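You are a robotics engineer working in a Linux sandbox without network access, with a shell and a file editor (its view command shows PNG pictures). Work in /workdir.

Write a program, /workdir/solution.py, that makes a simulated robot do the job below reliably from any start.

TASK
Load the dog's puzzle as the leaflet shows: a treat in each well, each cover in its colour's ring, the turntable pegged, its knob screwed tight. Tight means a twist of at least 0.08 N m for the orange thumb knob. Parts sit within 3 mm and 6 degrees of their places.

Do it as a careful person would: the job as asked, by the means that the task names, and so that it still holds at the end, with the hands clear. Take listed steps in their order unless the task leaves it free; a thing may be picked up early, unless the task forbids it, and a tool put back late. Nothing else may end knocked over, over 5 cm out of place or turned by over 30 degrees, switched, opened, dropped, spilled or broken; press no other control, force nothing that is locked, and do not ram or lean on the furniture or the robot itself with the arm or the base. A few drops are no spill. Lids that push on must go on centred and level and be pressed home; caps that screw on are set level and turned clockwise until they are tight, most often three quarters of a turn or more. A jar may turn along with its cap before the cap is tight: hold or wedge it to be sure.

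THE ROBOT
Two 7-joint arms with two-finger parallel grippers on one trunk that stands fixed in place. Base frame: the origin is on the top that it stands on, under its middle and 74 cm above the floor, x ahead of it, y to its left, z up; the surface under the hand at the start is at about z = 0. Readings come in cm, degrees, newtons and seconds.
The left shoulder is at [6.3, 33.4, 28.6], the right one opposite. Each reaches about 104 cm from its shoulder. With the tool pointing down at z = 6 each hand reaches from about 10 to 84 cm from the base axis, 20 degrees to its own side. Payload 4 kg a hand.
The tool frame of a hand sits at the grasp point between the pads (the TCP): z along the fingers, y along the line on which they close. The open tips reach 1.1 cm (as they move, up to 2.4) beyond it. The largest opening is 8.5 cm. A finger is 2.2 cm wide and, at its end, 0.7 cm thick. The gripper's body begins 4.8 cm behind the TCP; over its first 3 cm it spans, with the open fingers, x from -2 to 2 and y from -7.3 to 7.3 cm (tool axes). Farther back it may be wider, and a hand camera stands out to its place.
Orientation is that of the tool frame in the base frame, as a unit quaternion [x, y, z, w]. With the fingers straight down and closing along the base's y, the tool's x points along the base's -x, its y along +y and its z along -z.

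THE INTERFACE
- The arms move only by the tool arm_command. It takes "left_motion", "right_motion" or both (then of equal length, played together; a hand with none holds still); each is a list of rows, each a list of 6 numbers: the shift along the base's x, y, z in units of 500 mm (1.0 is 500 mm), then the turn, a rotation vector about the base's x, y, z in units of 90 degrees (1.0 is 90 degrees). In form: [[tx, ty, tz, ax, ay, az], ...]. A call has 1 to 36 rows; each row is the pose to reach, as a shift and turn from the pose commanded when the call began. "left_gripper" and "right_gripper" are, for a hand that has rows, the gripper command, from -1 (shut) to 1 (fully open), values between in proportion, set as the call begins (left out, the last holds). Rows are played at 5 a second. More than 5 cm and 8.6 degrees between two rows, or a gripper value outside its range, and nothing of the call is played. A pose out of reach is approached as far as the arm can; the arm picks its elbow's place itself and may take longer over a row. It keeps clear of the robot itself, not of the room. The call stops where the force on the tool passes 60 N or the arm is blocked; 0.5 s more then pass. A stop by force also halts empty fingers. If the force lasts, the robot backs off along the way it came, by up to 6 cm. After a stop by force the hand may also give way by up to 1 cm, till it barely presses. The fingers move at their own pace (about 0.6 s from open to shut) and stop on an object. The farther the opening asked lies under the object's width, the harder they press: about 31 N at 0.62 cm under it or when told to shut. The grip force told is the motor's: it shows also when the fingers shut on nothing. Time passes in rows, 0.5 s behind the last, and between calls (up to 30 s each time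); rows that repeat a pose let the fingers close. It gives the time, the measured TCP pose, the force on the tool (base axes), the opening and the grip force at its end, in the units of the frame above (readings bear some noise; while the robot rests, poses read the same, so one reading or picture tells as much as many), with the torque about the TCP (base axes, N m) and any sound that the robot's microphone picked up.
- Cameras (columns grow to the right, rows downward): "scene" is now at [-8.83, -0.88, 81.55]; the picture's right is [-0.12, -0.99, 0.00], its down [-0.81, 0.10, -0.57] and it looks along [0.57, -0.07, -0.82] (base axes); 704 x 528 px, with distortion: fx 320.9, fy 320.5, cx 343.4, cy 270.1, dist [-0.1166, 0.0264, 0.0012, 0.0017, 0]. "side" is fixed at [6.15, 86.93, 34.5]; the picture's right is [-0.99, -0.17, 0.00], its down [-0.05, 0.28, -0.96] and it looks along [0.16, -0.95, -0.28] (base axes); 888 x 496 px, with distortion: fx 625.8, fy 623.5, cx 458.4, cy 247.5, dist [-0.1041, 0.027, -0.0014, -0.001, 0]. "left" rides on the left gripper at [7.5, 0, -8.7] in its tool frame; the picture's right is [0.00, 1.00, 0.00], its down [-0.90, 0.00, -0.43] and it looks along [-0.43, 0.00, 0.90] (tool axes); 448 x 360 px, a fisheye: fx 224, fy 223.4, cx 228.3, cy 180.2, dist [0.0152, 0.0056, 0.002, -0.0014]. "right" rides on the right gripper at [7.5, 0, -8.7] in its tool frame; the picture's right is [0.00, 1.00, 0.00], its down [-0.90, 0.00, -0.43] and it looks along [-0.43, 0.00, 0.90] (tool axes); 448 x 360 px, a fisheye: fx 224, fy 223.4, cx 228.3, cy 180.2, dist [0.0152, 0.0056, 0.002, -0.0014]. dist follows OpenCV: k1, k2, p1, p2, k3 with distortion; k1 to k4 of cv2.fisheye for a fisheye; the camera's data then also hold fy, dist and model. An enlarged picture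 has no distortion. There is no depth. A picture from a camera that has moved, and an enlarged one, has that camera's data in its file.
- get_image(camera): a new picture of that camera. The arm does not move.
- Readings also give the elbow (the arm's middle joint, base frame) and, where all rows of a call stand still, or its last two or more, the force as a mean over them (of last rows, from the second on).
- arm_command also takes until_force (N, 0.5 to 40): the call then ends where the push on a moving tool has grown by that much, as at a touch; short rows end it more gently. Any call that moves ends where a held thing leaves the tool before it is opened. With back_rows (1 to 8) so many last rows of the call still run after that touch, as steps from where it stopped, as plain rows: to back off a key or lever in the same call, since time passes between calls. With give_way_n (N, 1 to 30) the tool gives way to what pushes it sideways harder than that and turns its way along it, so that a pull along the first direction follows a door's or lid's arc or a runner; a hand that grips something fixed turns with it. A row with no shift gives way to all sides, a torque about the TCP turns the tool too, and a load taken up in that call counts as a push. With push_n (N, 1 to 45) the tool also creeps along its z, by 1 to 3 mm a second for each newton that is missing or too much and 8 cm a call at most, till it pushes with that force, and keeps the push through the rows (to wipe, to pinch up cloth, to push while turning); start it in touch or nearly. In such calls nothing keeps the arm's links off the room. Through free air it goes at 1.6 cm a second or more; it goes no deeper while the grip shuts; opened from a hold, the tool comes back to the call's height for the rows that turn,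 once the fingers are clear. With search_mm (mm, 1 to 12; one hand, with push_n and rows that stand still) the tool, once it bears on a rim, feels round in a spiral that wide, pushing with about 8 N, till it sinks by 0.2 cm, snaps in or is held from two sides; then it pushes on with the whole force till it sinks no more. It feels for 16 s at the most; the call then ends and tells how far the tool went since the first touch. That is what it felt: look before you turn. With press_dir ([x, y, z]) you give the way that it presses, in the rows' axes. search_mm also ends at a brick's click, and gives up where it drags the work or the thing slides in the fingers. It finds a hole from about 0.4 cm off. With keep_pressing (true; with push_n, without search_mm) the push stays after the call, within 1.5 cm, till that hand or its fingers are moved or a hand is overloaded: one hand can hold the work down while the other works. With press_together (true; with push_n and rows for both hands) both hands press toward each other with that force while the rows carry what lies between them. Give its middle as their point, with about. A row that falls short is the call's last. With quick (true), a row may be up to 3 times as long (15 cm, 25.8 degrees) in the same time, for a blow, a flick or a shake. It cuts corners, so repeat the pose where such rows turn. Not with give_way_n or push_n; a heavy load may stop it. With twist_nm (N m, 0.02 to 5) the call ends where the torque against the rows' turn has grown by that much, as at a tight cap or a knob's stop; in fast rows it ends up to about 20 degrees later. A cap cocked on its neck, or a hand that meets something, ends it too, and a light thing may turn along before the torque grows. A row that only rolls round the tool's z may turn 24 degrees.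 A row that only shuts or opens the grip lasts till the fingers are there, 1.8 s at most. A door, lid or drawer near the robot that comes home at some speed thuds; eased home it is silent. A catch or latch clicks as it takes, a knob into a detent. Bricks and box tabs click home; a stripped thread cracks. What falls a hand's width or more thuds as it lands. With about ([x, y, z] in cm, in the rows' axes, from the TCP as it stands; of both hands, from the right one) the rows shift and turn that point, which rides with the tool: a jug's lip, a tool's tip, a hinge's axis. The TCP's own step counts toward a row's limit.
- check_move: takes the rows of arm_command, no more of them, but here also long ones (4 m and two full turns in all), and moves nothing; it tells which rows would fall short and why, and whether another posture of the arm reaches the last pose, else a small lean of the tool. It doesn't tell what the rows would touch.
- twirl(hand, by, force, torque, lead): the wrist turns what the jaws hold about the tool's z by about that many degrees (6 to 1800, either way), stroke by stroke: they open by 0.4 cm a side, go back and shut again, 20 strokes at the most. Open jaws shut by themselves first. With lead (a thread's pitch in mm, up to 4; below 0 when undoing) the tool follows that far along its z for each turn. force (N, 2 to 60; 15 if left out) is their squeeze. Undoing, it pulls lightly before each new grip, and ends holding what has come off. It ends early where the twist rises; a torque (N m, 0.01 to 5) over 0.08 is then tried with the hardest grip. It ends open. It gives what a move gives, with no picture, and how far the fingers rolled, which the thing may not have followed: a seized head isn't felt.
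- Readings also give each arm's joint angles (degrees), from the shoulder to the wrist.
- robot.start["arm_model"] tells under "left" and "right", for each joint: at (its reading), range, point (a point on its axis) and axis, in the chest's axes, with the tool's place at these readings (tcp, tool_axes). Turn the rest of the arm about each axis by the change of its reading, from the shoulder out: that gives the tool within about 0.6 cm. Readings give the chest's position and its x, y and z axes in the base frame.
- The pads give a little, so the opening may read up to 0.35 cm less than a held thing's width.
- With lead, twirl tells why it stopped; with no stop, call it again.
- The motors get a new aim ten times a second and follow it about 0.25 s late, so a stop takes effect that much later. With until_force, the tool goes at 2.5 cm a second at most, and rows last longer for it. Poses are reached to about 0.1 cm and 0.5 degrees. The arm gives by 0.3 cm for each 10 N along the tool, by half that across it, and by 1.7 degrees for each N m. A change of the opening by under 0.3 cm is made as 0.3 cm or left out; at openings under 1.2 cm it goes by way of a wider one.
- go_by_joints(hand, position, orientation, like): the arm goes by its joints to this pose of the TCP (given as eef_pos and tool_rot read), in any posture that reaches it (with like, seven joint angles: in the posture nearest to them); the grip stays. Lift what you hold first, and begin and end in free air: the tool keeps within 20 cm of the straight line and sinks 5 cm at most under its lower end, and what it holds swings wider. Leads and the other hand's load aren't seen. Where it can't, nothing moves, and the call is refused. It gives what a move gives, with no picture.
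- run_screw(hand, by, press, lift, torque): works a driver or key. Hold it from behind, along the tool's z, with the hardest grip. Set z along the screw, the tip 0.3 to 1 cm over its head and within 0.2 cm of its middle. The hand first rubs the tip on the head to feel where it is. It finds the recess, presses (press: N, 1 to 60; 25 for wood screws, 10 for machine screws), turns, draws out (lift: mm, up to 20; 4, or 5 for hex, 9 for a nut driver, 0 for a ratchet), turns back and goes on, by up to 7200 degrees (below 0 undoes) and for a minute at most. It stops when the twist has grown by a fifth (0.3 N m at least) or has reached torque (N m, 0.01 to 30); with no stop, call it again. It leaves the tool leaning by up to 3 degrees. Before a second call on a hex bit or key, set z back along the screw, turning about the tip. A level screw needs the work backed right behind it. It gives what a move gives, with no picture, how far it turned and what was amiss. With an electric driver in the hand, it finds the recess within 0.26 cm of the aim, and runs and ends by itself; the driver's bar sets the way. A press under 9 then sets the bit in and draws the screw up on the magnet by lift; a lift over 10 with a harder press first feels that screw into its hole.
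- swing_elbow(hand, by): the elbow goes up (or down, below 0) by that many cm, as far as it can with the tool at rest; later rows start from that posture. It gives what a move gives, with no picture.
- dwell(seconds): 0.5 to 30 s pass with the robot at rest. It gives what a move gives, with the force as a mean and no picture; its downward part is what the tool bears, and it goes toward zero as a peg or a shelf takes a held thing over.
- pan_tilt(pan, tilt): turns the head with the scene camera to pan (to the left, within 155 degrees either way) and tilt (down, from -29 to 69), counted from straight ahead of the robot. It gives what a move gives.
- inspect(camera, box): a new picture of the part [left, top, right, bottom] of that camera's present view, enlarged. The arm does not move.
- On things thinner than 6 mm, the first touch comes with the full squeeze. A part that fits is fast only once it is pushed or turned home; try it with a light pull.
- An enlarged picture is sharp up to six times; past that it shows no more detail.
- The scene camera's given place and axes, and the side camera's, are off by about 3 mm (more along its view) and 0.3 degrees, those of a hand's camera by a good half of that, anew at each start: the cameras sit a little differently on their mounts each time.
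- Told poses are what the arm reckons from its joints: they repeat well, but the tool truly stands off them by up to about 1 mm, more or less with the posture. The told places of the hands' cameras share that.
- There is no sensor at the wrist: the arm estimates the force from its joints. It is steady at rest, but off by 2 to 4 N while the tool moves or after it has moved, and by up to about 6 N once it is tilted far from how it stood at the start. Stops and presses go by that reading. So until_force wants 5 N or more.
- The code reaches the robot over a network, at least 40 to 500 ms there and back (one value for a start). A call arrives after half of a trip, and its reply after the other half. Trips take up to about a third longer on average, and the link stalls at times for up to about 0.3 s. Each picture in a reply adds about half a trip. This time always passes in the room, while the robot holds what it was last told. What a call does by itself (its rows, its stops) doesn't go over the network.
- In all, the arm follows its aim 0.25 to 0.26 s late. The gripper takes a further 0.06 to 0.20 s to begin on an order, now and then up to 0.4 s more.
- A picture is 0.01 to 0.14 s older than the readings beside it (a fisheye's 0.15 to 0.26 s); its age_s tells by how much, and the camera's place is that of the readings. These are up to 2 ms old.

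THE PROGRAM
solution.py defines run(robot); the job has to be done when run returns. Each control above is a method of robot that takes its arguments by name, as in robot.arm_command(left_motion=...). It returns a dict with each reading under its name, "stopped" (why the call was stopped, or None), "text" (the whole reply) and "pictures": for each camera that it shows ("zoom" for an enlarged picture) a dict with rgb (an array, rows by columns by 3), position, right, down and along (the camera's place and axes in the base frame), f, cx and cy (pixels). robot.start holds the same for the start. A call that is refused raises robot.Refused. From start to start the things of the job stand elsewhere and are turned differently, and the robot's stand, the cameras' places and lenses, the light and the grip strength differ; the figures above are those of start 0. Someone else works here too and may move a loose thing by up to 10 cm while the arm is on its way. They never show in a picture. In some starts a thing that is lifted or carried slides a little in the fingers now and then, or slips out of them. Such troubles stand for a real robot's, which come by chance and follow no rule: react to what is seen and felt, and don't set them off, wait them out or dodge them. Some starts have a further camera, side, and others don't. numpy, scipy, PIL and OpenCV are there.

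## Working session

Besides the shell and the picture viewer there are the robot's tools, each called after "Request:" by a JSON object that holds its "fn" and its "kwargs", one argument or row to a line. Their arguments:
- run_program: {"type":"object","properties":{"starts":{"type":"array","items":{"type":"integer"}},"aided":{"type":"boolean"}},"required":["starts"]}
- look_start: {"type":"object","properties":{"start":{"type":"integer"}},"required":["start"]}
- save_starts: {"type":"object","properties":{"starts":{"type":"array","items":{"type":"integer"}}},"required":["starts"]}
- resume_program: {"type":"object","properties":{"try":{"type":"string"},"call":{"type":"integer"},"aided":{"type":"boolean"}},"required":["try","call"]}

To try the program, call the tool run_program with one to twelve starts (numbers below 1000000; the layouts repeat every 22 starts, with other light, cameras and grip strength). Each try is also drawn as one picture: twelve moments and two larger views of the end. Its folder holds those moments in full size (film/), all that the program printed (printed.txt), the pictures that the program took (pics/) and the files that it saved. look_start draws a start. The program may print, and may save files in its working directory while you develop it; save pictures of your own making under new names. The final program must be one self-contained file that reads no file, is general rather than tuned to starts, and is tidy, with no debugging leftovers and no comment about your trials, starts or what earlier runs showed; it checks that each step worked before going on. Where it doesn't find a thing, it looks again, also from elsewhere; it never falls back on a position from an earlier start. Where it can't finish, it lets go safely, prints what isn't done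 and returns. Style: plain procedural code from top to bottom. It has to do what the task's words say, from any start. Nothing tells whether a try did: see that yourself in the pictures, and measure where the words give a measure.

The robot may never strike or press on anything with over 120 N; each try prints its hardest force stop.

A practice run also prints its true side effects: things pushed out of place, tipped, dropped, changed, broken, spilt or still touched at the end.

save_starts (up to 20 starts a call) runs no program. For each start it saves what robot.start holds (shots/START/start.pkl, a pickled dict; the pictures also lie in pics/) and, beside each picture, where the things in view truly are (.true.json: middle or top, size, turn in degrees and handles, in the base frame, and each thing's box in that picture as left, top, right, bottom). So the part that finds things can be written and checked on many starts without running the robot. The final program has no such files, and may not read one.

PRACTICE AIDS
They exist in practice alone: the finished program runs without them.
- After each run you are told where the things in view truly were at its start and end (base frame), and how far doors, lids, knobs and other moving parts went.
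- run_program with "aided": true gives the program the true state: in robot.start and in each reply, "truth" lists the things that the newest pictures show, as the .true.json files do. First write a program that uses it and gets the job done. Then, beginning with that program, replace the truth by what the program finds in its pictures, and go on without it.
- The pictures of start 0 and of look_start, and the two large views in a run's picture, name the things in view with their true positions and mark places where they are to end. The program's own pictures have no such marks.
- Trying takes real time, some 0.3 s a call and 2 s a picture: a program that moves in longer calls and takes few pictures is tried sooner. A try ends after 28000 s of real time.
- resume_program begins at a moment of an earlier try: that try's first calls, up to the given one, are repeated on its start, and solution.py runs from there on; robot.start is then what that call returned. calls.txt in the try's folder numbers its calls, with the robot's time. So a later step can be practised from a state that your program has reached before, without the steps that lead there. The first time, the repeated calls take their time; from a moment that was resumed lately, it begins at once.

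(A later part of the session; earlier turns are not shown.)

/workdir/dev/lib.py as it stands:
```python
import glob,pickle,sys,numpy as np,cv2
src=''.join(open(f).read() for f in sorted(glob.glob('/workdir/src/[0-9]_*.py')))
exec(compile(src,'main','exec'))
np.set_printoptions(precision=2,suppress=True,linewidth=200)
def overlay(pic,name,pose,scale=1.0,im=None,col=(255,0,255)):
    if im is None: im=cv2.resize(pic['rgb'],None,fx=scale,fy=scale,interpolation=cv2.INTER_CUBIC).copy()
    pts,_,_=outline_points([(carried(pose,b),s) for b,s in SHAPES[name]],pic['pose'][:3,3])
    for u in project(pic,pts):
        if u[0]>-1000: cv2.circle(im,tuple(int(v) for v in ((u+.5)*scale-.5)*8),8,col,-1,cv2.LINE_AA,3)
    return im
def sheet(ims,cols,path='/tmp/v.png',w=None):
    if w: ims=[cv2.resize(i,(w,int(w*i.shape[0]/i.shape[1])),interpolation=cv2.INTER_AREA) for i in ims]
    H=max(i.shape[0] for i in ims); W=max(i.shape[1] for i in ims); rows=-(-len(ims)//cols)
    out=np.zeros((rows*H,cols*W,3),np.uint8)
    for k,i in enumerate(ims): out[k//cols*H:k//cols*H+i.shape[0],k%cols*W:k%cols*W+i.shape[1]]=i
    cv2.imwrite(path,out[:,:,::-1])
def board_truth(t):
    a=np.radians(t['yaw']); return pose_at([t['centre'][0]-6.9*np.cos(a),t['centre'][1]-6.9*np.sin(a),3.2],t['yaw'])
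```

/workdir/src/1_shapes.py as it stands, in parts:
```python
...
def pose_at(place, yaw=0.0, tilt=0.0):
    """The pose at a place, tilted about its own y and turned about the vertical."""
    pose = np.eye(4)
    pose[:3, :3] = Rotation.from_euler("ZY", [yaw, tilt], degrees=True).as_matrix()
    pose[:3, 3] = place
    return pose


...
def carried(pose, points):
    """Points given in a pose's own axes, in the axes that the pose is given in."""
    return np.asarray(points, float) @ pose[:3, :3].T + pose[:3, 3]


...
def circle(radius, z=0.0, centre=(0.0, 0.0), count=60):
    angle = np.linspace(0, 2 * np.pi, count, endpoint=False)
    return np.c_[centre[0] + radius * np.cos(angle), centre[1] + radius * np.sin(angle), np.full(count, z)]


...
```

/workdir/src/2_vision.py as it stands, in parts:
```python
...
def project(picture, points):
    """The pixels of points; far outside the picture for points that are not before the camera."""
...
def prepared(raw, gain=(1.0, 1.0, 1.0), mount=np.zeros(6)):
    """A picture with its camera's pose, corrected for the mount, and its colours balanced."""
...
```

View /tmp/v.png

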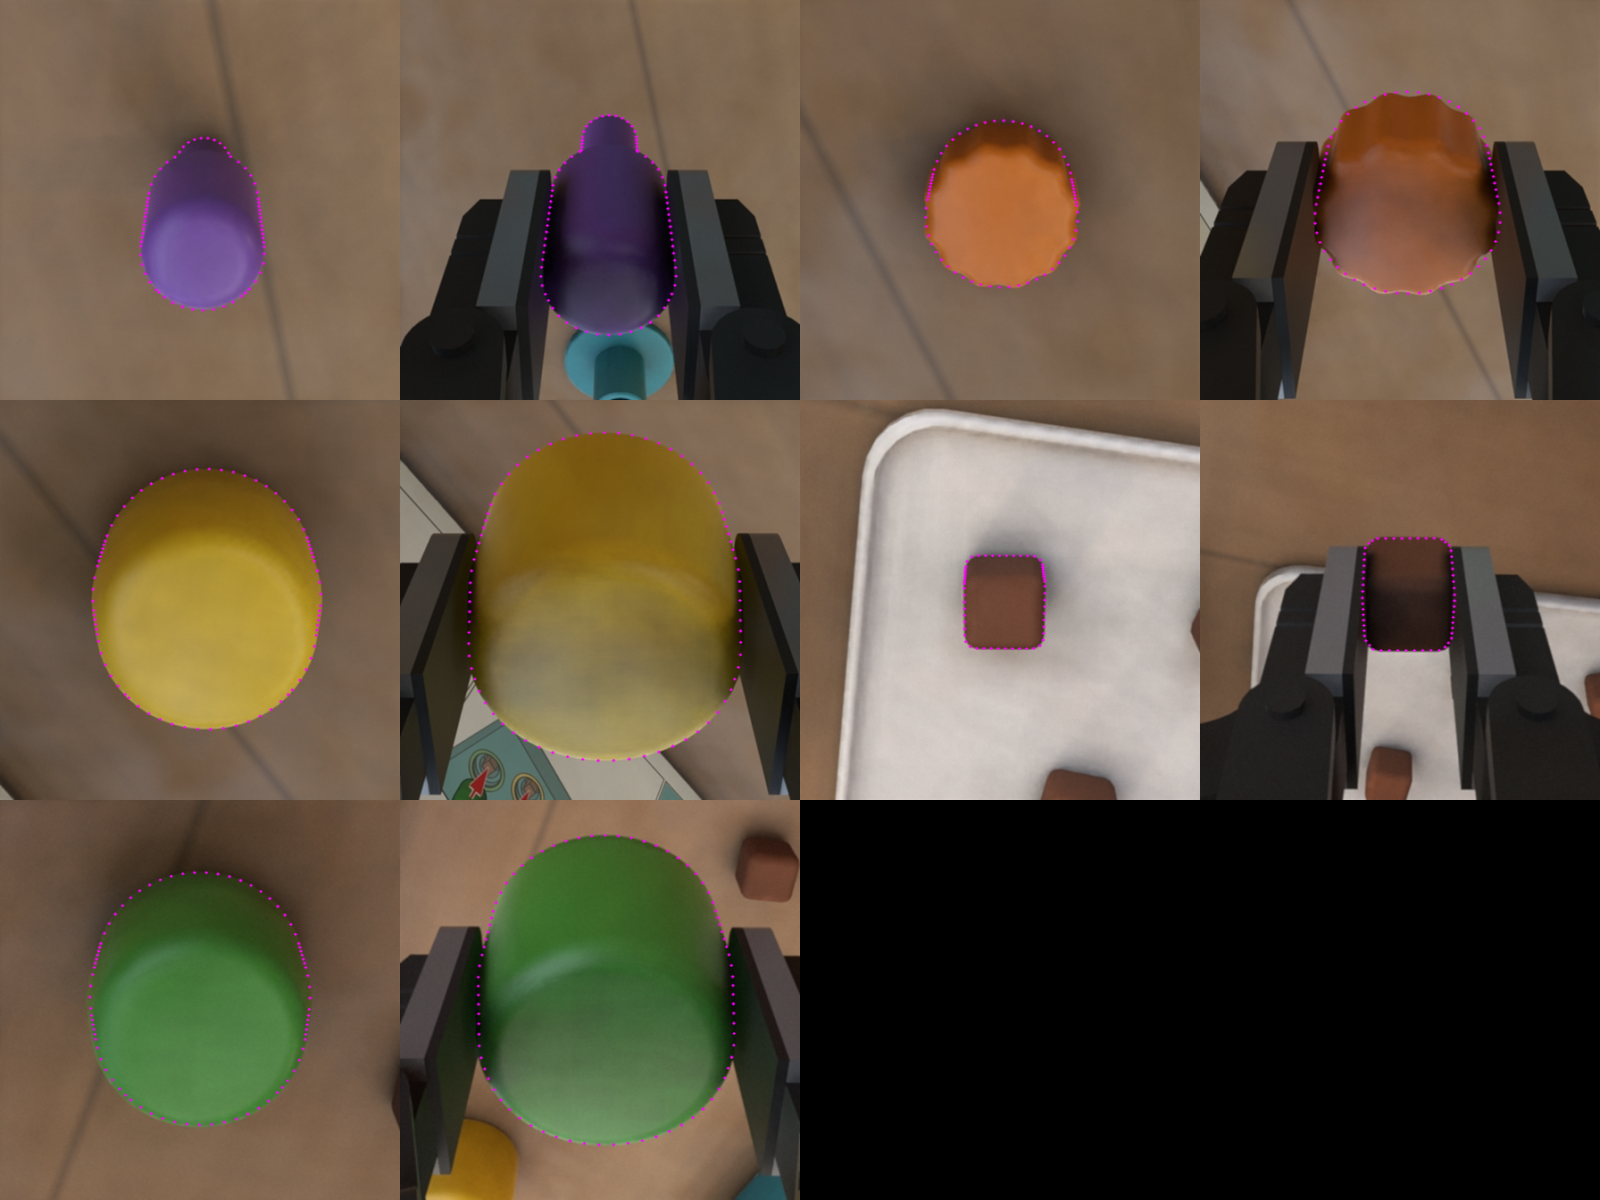

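```bash
cd /workdir && grep -n -B3 -A12 "s_grip" runs/006_start0/solution.py | tail -50; grep -n -i "twirl" runs/*/solution.py | cut -c1-260; grep -i "twist" runs/*/printed.txt | cut -c1-900 | tail -3
```

```text
runs/008_start20/solution.py:92:        r=upd(robot.twirl(hand=h,by=1800,force=15,torque=0.15,lead=1.25)); info(r); print(r['time'],r['left_eef_pos'],r['left_gripper_width'],r['left_joint angles'],r['stopped'])
runs/008_start20/printed.txt:   TEXT: ['time: 305.3', 'fingers rolled: 2.0', 'strokes: 2', 'stopped: the twist at the wrist rose to the torque asked for'] [-0.01, 0.21, 0.02] 0.0
runs/008_start20/printed.txt:305.3 [24.19, 1.24, 8.57] 4.77 [39.9, 30.8, -27.5, 118.8, 24.0, 35.7, 22.2] the twist at the wrist rose to the torque asked for
```

```bash
cd /workdir && grep -n -B6 -A10 "grip" runs/006_start0/solution.py | tail -32 | cut -c1-240; sed -n 70,100p runs/008_start20/solution.py | cut -c1-240;  tail -22 runs/008_start20/printed.txt | cut -c1-260
```

```text
14-    return [list(np.r_[d/50,rv/90]*(i+1)/n) for i in range(n)]
15-def move(robot,h,p,R,g=None,step=4.0,**kw):
16-    a={h+'_motion':rows(h,p,R,step)}
17:    if g is not None: a[h+'_gripper']=g
18-    r=upd(robot.arm_command(**a,**kw))
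19:    print('move',h,np.round(p,2),'->',r[h+'_eef_pos'],r['stopped'],'el',r[h+'_elbow'],r[h+'_joint angles'],'F',r[h+'_wrist_force'],'w',r[h+'_gripper_width'],list(r.get('pictures',{})))
20-    return r
21-PICS={}
22-def keep(name,p,h=None):
23-    p=dict(p)
24-    if h: p['tcp']=S[h+'_eef_pos']; p['quat']=S[h+'_tool_rot']
25-    PICS[name]=p; cv2.imwrite(name+'.png',p['rgb'][:,:,::-1]); pickle.dump(PICS,open('pics.pkl','wb'))
26-def fish(cam,P):
27-    d=np.atleast_2d(P)-cam['position']; x,y,z=d@cam['right'],d@cam['down'],d@cam['along']
28-    r=np.hypot(x,y); t=np.arctan2(r,z); k=cam['dist']; td=t*(1+k[0]*t**2+k[1]*t**4+k[2]*t**6+k[3]*t**8)
29-    return np.c_[cam['cx']+cam['f']*td*x/r,cam['cy']+cam['fy']*td*y/r]
--
75-    for k,y in enumerate([0,90,180,270]):
76-        goj(robot,h,[c[0]+2,c[1]-2,13],down(y)); robot.dwell(seconds=0.5)
77-        zoom(robot,h,'t%d'%k,c,90)
78-    goj(robot,h,[35,15,10],down(90))
79-    for g in [1,0.3,-0.2,-0.6,-1]:
80-        r=move(robot,h,*pose(h),g=g); robot.dwell(seconds=0.5)
81:        side('grip%d'%round(r['left_gripper_width']*10),[35,15,15],200)
82:        keep('f%d'%round(r['left_gripper_width']*10),robot.get_image(camera=h)['pictures'][h],h)
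83-    goj(robot,h,[35,15,10],down(180))
84:    side('gripb',[35,15,15],200)
85-    move(robot,h,[35,15,3.5],down(180))
86-    r=move(robot,h,[35,15,1.5],down(180),step=0.2,until_force=5); print(r['text'][-300:])
87-    move(robot,h,[35,15,16],down(180))
88-    goj(robot,h,[28,0,18],down(0,25))
89-    zoom(robot,h,'pole',[5,0,8],100)
        move(robot,h,p+[0,0,3],down(y0),g=G(w+2)); fine(robot,h,p,down(y0))
        r=move(robot,h,*pose(h),g=-1); info(r)
        move(robot,h,[src[0],src[1],15],down(y0),step=2)
        goj(robot,h,[dst[0],dst[1],15],down(y1))
        keep(name,robot.get_image(camera=h)['pictures'][h],h)
        fine(robot,h,np.r_[dst[:2],zd[0]],down(y1))
        if touch: r=move(robot,h,np.r_[dst[:2],zd[1]],down(y1),step=0.2,until_force=6); info(r)
        keep(name+'2',robot.get_image(camera=h)['pictures'][h],h)
        if rel:
            move(robot,h,*pose(h),g=G(w+0.8)); move(robot,h,[dst[0],dst[1],15],down(y1))
            r=robot.get_image(camera=h); keep(name+'3',r['pictures'][h],h)
            print([(t['name'],np.round(B.inv().apply(np.array(t['centre'])-post)+[0,0,post[2]],2).tolist(),t['tilt'],t['foot_top_z']) for t in r['truth'] if np.linalg.norm(np.array(t['centre'][:2])-dst[:2])<2])
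    tr=[t for t in robot.start['truth'] if t['name']=='dog treat']
    for t,d,z in [(tr[0],at(-4.5,0,0),5.8),(tr[1],at(12.3,-4.6,0),5.4)]:
        y=best(h,t['centre'],[t['yaw']+90*k for k in range(4)])
        carry('treat%d'%(z*10),t['centre'],y,3.55,1.7,d,y,[z,z],True,False)
    t=T['puzzle turntable']; dy=by-t['yaw']
    y=min(range(0,360,10),key=lambda y:max(abs(posture(h,t['centre'],down(y))[6]),abs(posture(h,post,down(y+dy))[6])))
    carry('tt',t['centre'],y,3.15,3.8,post,y+dy,[10.3,5.8],True)
    carry('peg',T['locking peg']['centre'],180,5.4,2.2,at(0,-4.5,0),120,[10,5.8],True)
    carry('knob',T['orange thumb knob']['centre'],150,2.85,3.2,post,120,[10,7.5],False)
    for k in range(4):
        r=upd(robot.twirl(hand=h,by=1800,force=15,torque=0.15,lead=1.25)); info(r); print(r['time'],r['left_eef_pos'],r['left_gripper_width'],r['left_joint angles'],r['stopped'])
        r2=robot.get_image(camera=h); print([t for t in r2['truth'] if 'knob' in t['name'] or 'board' in t['name']])
        if r['stopped']: break
    move(robot,h,np.r_[post[:2],15],pose(h)[1])
    carry('cover',T['yellow puzzle cover']['centre'],170,3.6,4.7,at(12.3,-4.6,0),120,[7.5,5.0],True)
    print(time.time()-t0)
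[{'name': 'puzzle board', 'centre': [27.1, 7.4, 3.2], 'size': [31.6, 17.6, 6.4], 'yaw': 65.0, 'tilt': 0, 'foot_top_z': [0.0, 6.5]}, {'name': 'orange thumb knob', 'centre': [24.2, 1.2, 6.5], 'size': [3.2, 3.2, 1.8], 'yaw': 77.0, 'tilt': 0, 'foot_top_z': [5.6, 7
   TEXT: ['time: 283.9', 'fingers rolled: 720.0', 'strokes: 5'] [-0.06, -0.21, 0.12] 0.1
283.9 [24.18, 1.23, 8.61] 4.77 [16.6, 50.4, -70.1, 118.3, 59.7, 57.9, 160.4] None
[{'name': 'puzzle board', 'centre': [27.1, 7.4, 3.2], 'size': [31.6, 17.6, 6.4], 'yaw': 65.0, 'tilt': 0, 'foot_top_z': [0.0, 6.5]}, {'name': 'orange thumb knob', 'centre': [24.2, 1.2, 6.3], 'size': [3.2, 3.2, 1.8], 'yaw': 77.0, 'tilt': 0, 'foot_top_z': [5.4, 7
   TEXT: ['time: 305.3', 'fingers rolled: 2.0', 'strokes: 2', 'stopped: the twist at the wrist rose to the torque asked for'] [-0.01, 0.21, 0.02] 0.0
305.3 [24.19, 1.24, 8.57] 4.77 [39.9, 30.8, -27.5, 118.8, 24.0, 35.7, 22.2] the twist at the wrist rose to the torque asked for
[{'name': 'puzzle board', 'centre': [27.1, 7.4, 3.2], 'size': [31.6, 17.6, 6.4], 'yaw': 65.0, 'tilt': 0, 'foot_top_z': [0.0, 6.5]}, {'name': 'orange thumb knob', 'centre': [24.2, 1.2, 6.3], 'size': [3.2, 3.2, 1.8], 'yaw': 77.0, 'tilt': 0, 'foot_top_z': [5.4, 7
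move left [24.18  1.15 15.  ] -> [24.15, 1.18, 15.02] None el [19.9, 24.0, 67.3] [35.2, 23.6, -33.0, 114.3, 17.6, 46.8, 27.9] F [-0.4, 1.4, -2.1] w 4.77 []
goj left [47.3 27.2 15. ] -> [47.29, 27.26, 15.03] None dt 2.2 like [8.0, 25.0, 0.0, 106.0, 0.0, 49.0, 2.0] [6.6, 25.4, -1.5, 105.6, 0.8, 49.2, 1.5] ang 0.23
move left [47.3 27.2  6.6] -> [47.28, 27.17, 6.5] None el [29.62, 30.48, 63.33] [7.3, 34.4, -1.0, 110.9, 1.4, 34.6, 0.8] F [-0.5, 1.3, -1.4] w 6.76 []
   fine [-0.02 -0.02 -0.02] 0.26
move left [47.28 27.18  3.58] -> [47.28, 27.17, 3.59] None el [31.81, 30.21, 61.68] [7.3, 38.1, -0.9, 111.8, 1.4, 30.2, 0.7] F [-0.7, 1.0, -0.2] w 4.64 []
   TEXT: ['time: 313.4', "left joints allow a turn about the tool's z of: [230.0, -240.0]"] [0.01, -0.04, -0.06] 42.5
move left [47.3 27.2 15. ] -> [47.32, 27.25, 15.04] None el [23.89, 31.51, 66.61] [6.4, 25.3, -1.6, 105.7, 0.6, 48.9, 1.7] F [-1.3, 1.7, -1.7] w 4.64 []
goj left [33.55 10.35 15.  ] -> [33.55, 10.35, 15.03] None dt 2.2 like [39.0, 19.0, 0.0, 117.0, 0.0, 44.0, 21.0] [37.5, 19.0, -1.9, 116.5, 0.5, 44.6, 20.3] ang 0.23
   fine [ 0.06 -0.04  0.03] 0.26
move left [33.55 10.35  5.  ] -> [33.57, 10.32, 6.09] stopped in row 10 (left hand): the force on the tool changed by as much as was asked; the commanded pose now lies on the row's line, as far along as the tool got el [23.01, 20.28, 64.9] [38.3, 30.3, -1.5, 1
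   TEXT: ['time: 322.0', "left joints allow a turn about the tool's z of: [220.0, -260.0]", "stopped in row 10 (left hand): the force on the tool changed by as much as was asked; the commanded pose now lies on the row's line, as far along as the tool got"] [0.
move left [33.57 10.32  6.09] -> [33.57, 10.32, 6.08] None el [23.01, 20.28, 64.9] [38.3, 30.3, -1.5, 122.2, 2.0, 27.5, 18.8] F [-0.2, 0.9, -0.5] w 5.53 []
move left [33.55 10.35 15.  ] -> [33.53, 10.37, 15.1] None el [17.19, 25.29, 68.38] [36.8, 18.8, -2.9, 116.6, 1.2, 44.6, 19.7] F [-0.6, 0.5, -0.6] w 5.53 []
[('dog treat', [12.18, -4.71, 1.9], 0, [1.0, 2.7]), ('yellow puzzle cover', [12.28, -4.67, 4.4], 0, [2.5, 6.2])]
427.18685603141785
```

```bash
cd /workdir && cat > /tmp/t3.py <<'E'
exec(open('/workdir/dev/lib.py').read())
def hand_balls(opening):
    half = opening / 2
    balls = [(x, half + 0.35, z, 0.45) for x in (-0.7, 0.7) for z in (-1.9, -1.0)]
    balls += [(0, half + 0.7, 0.6, 1.3), (0, half + 1.2, 2.6, 1.7), (0, half / 2 + 3.2, 4.8, 2.0), (0, 4.0, 7.4, 2.6),
              (7.2, 1.0, 10.2, 2.6), (-3.8, 1.2, 11.0, 2.8), (4.8, 2.6, 16.5, 2.6)]
    balls += [(x, -y, z, radius) for x, y, z, radius in balls]
    return np.array(balls + [(0, 0, z, 4.8) for z in (10.5, 15, 20, 25, 31)])
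D=pickle.load(open('/workdir/runs/006_start0/pics.pkl','rb'))
ims=[]
for n,w,yaw in[('s_grip85',8.5,270),('s_grip35',3.5,270),('s_grip17',1.7,270),('s_gripb',0,0)]:
    p=prepared(D[n]); T=pose_at([35,15,10],yaw); im=p['rgb'].copy(); b=hand_balls(w); P=carried(T,b[:,:3])
    for u,q,r in zip(project(p,P),P,b[:,3]):
        cv2.circle(im,tuple(int(v) for v in u),int(r*p['f']/((q-p['pose'][:3,3])@p['pose'][:3,2])),(255,0,255),1)
    ims.append(im)
sheet(ims,2,w=700)
E
python3 /tmp/t3.py
```

```text
(no output)
```

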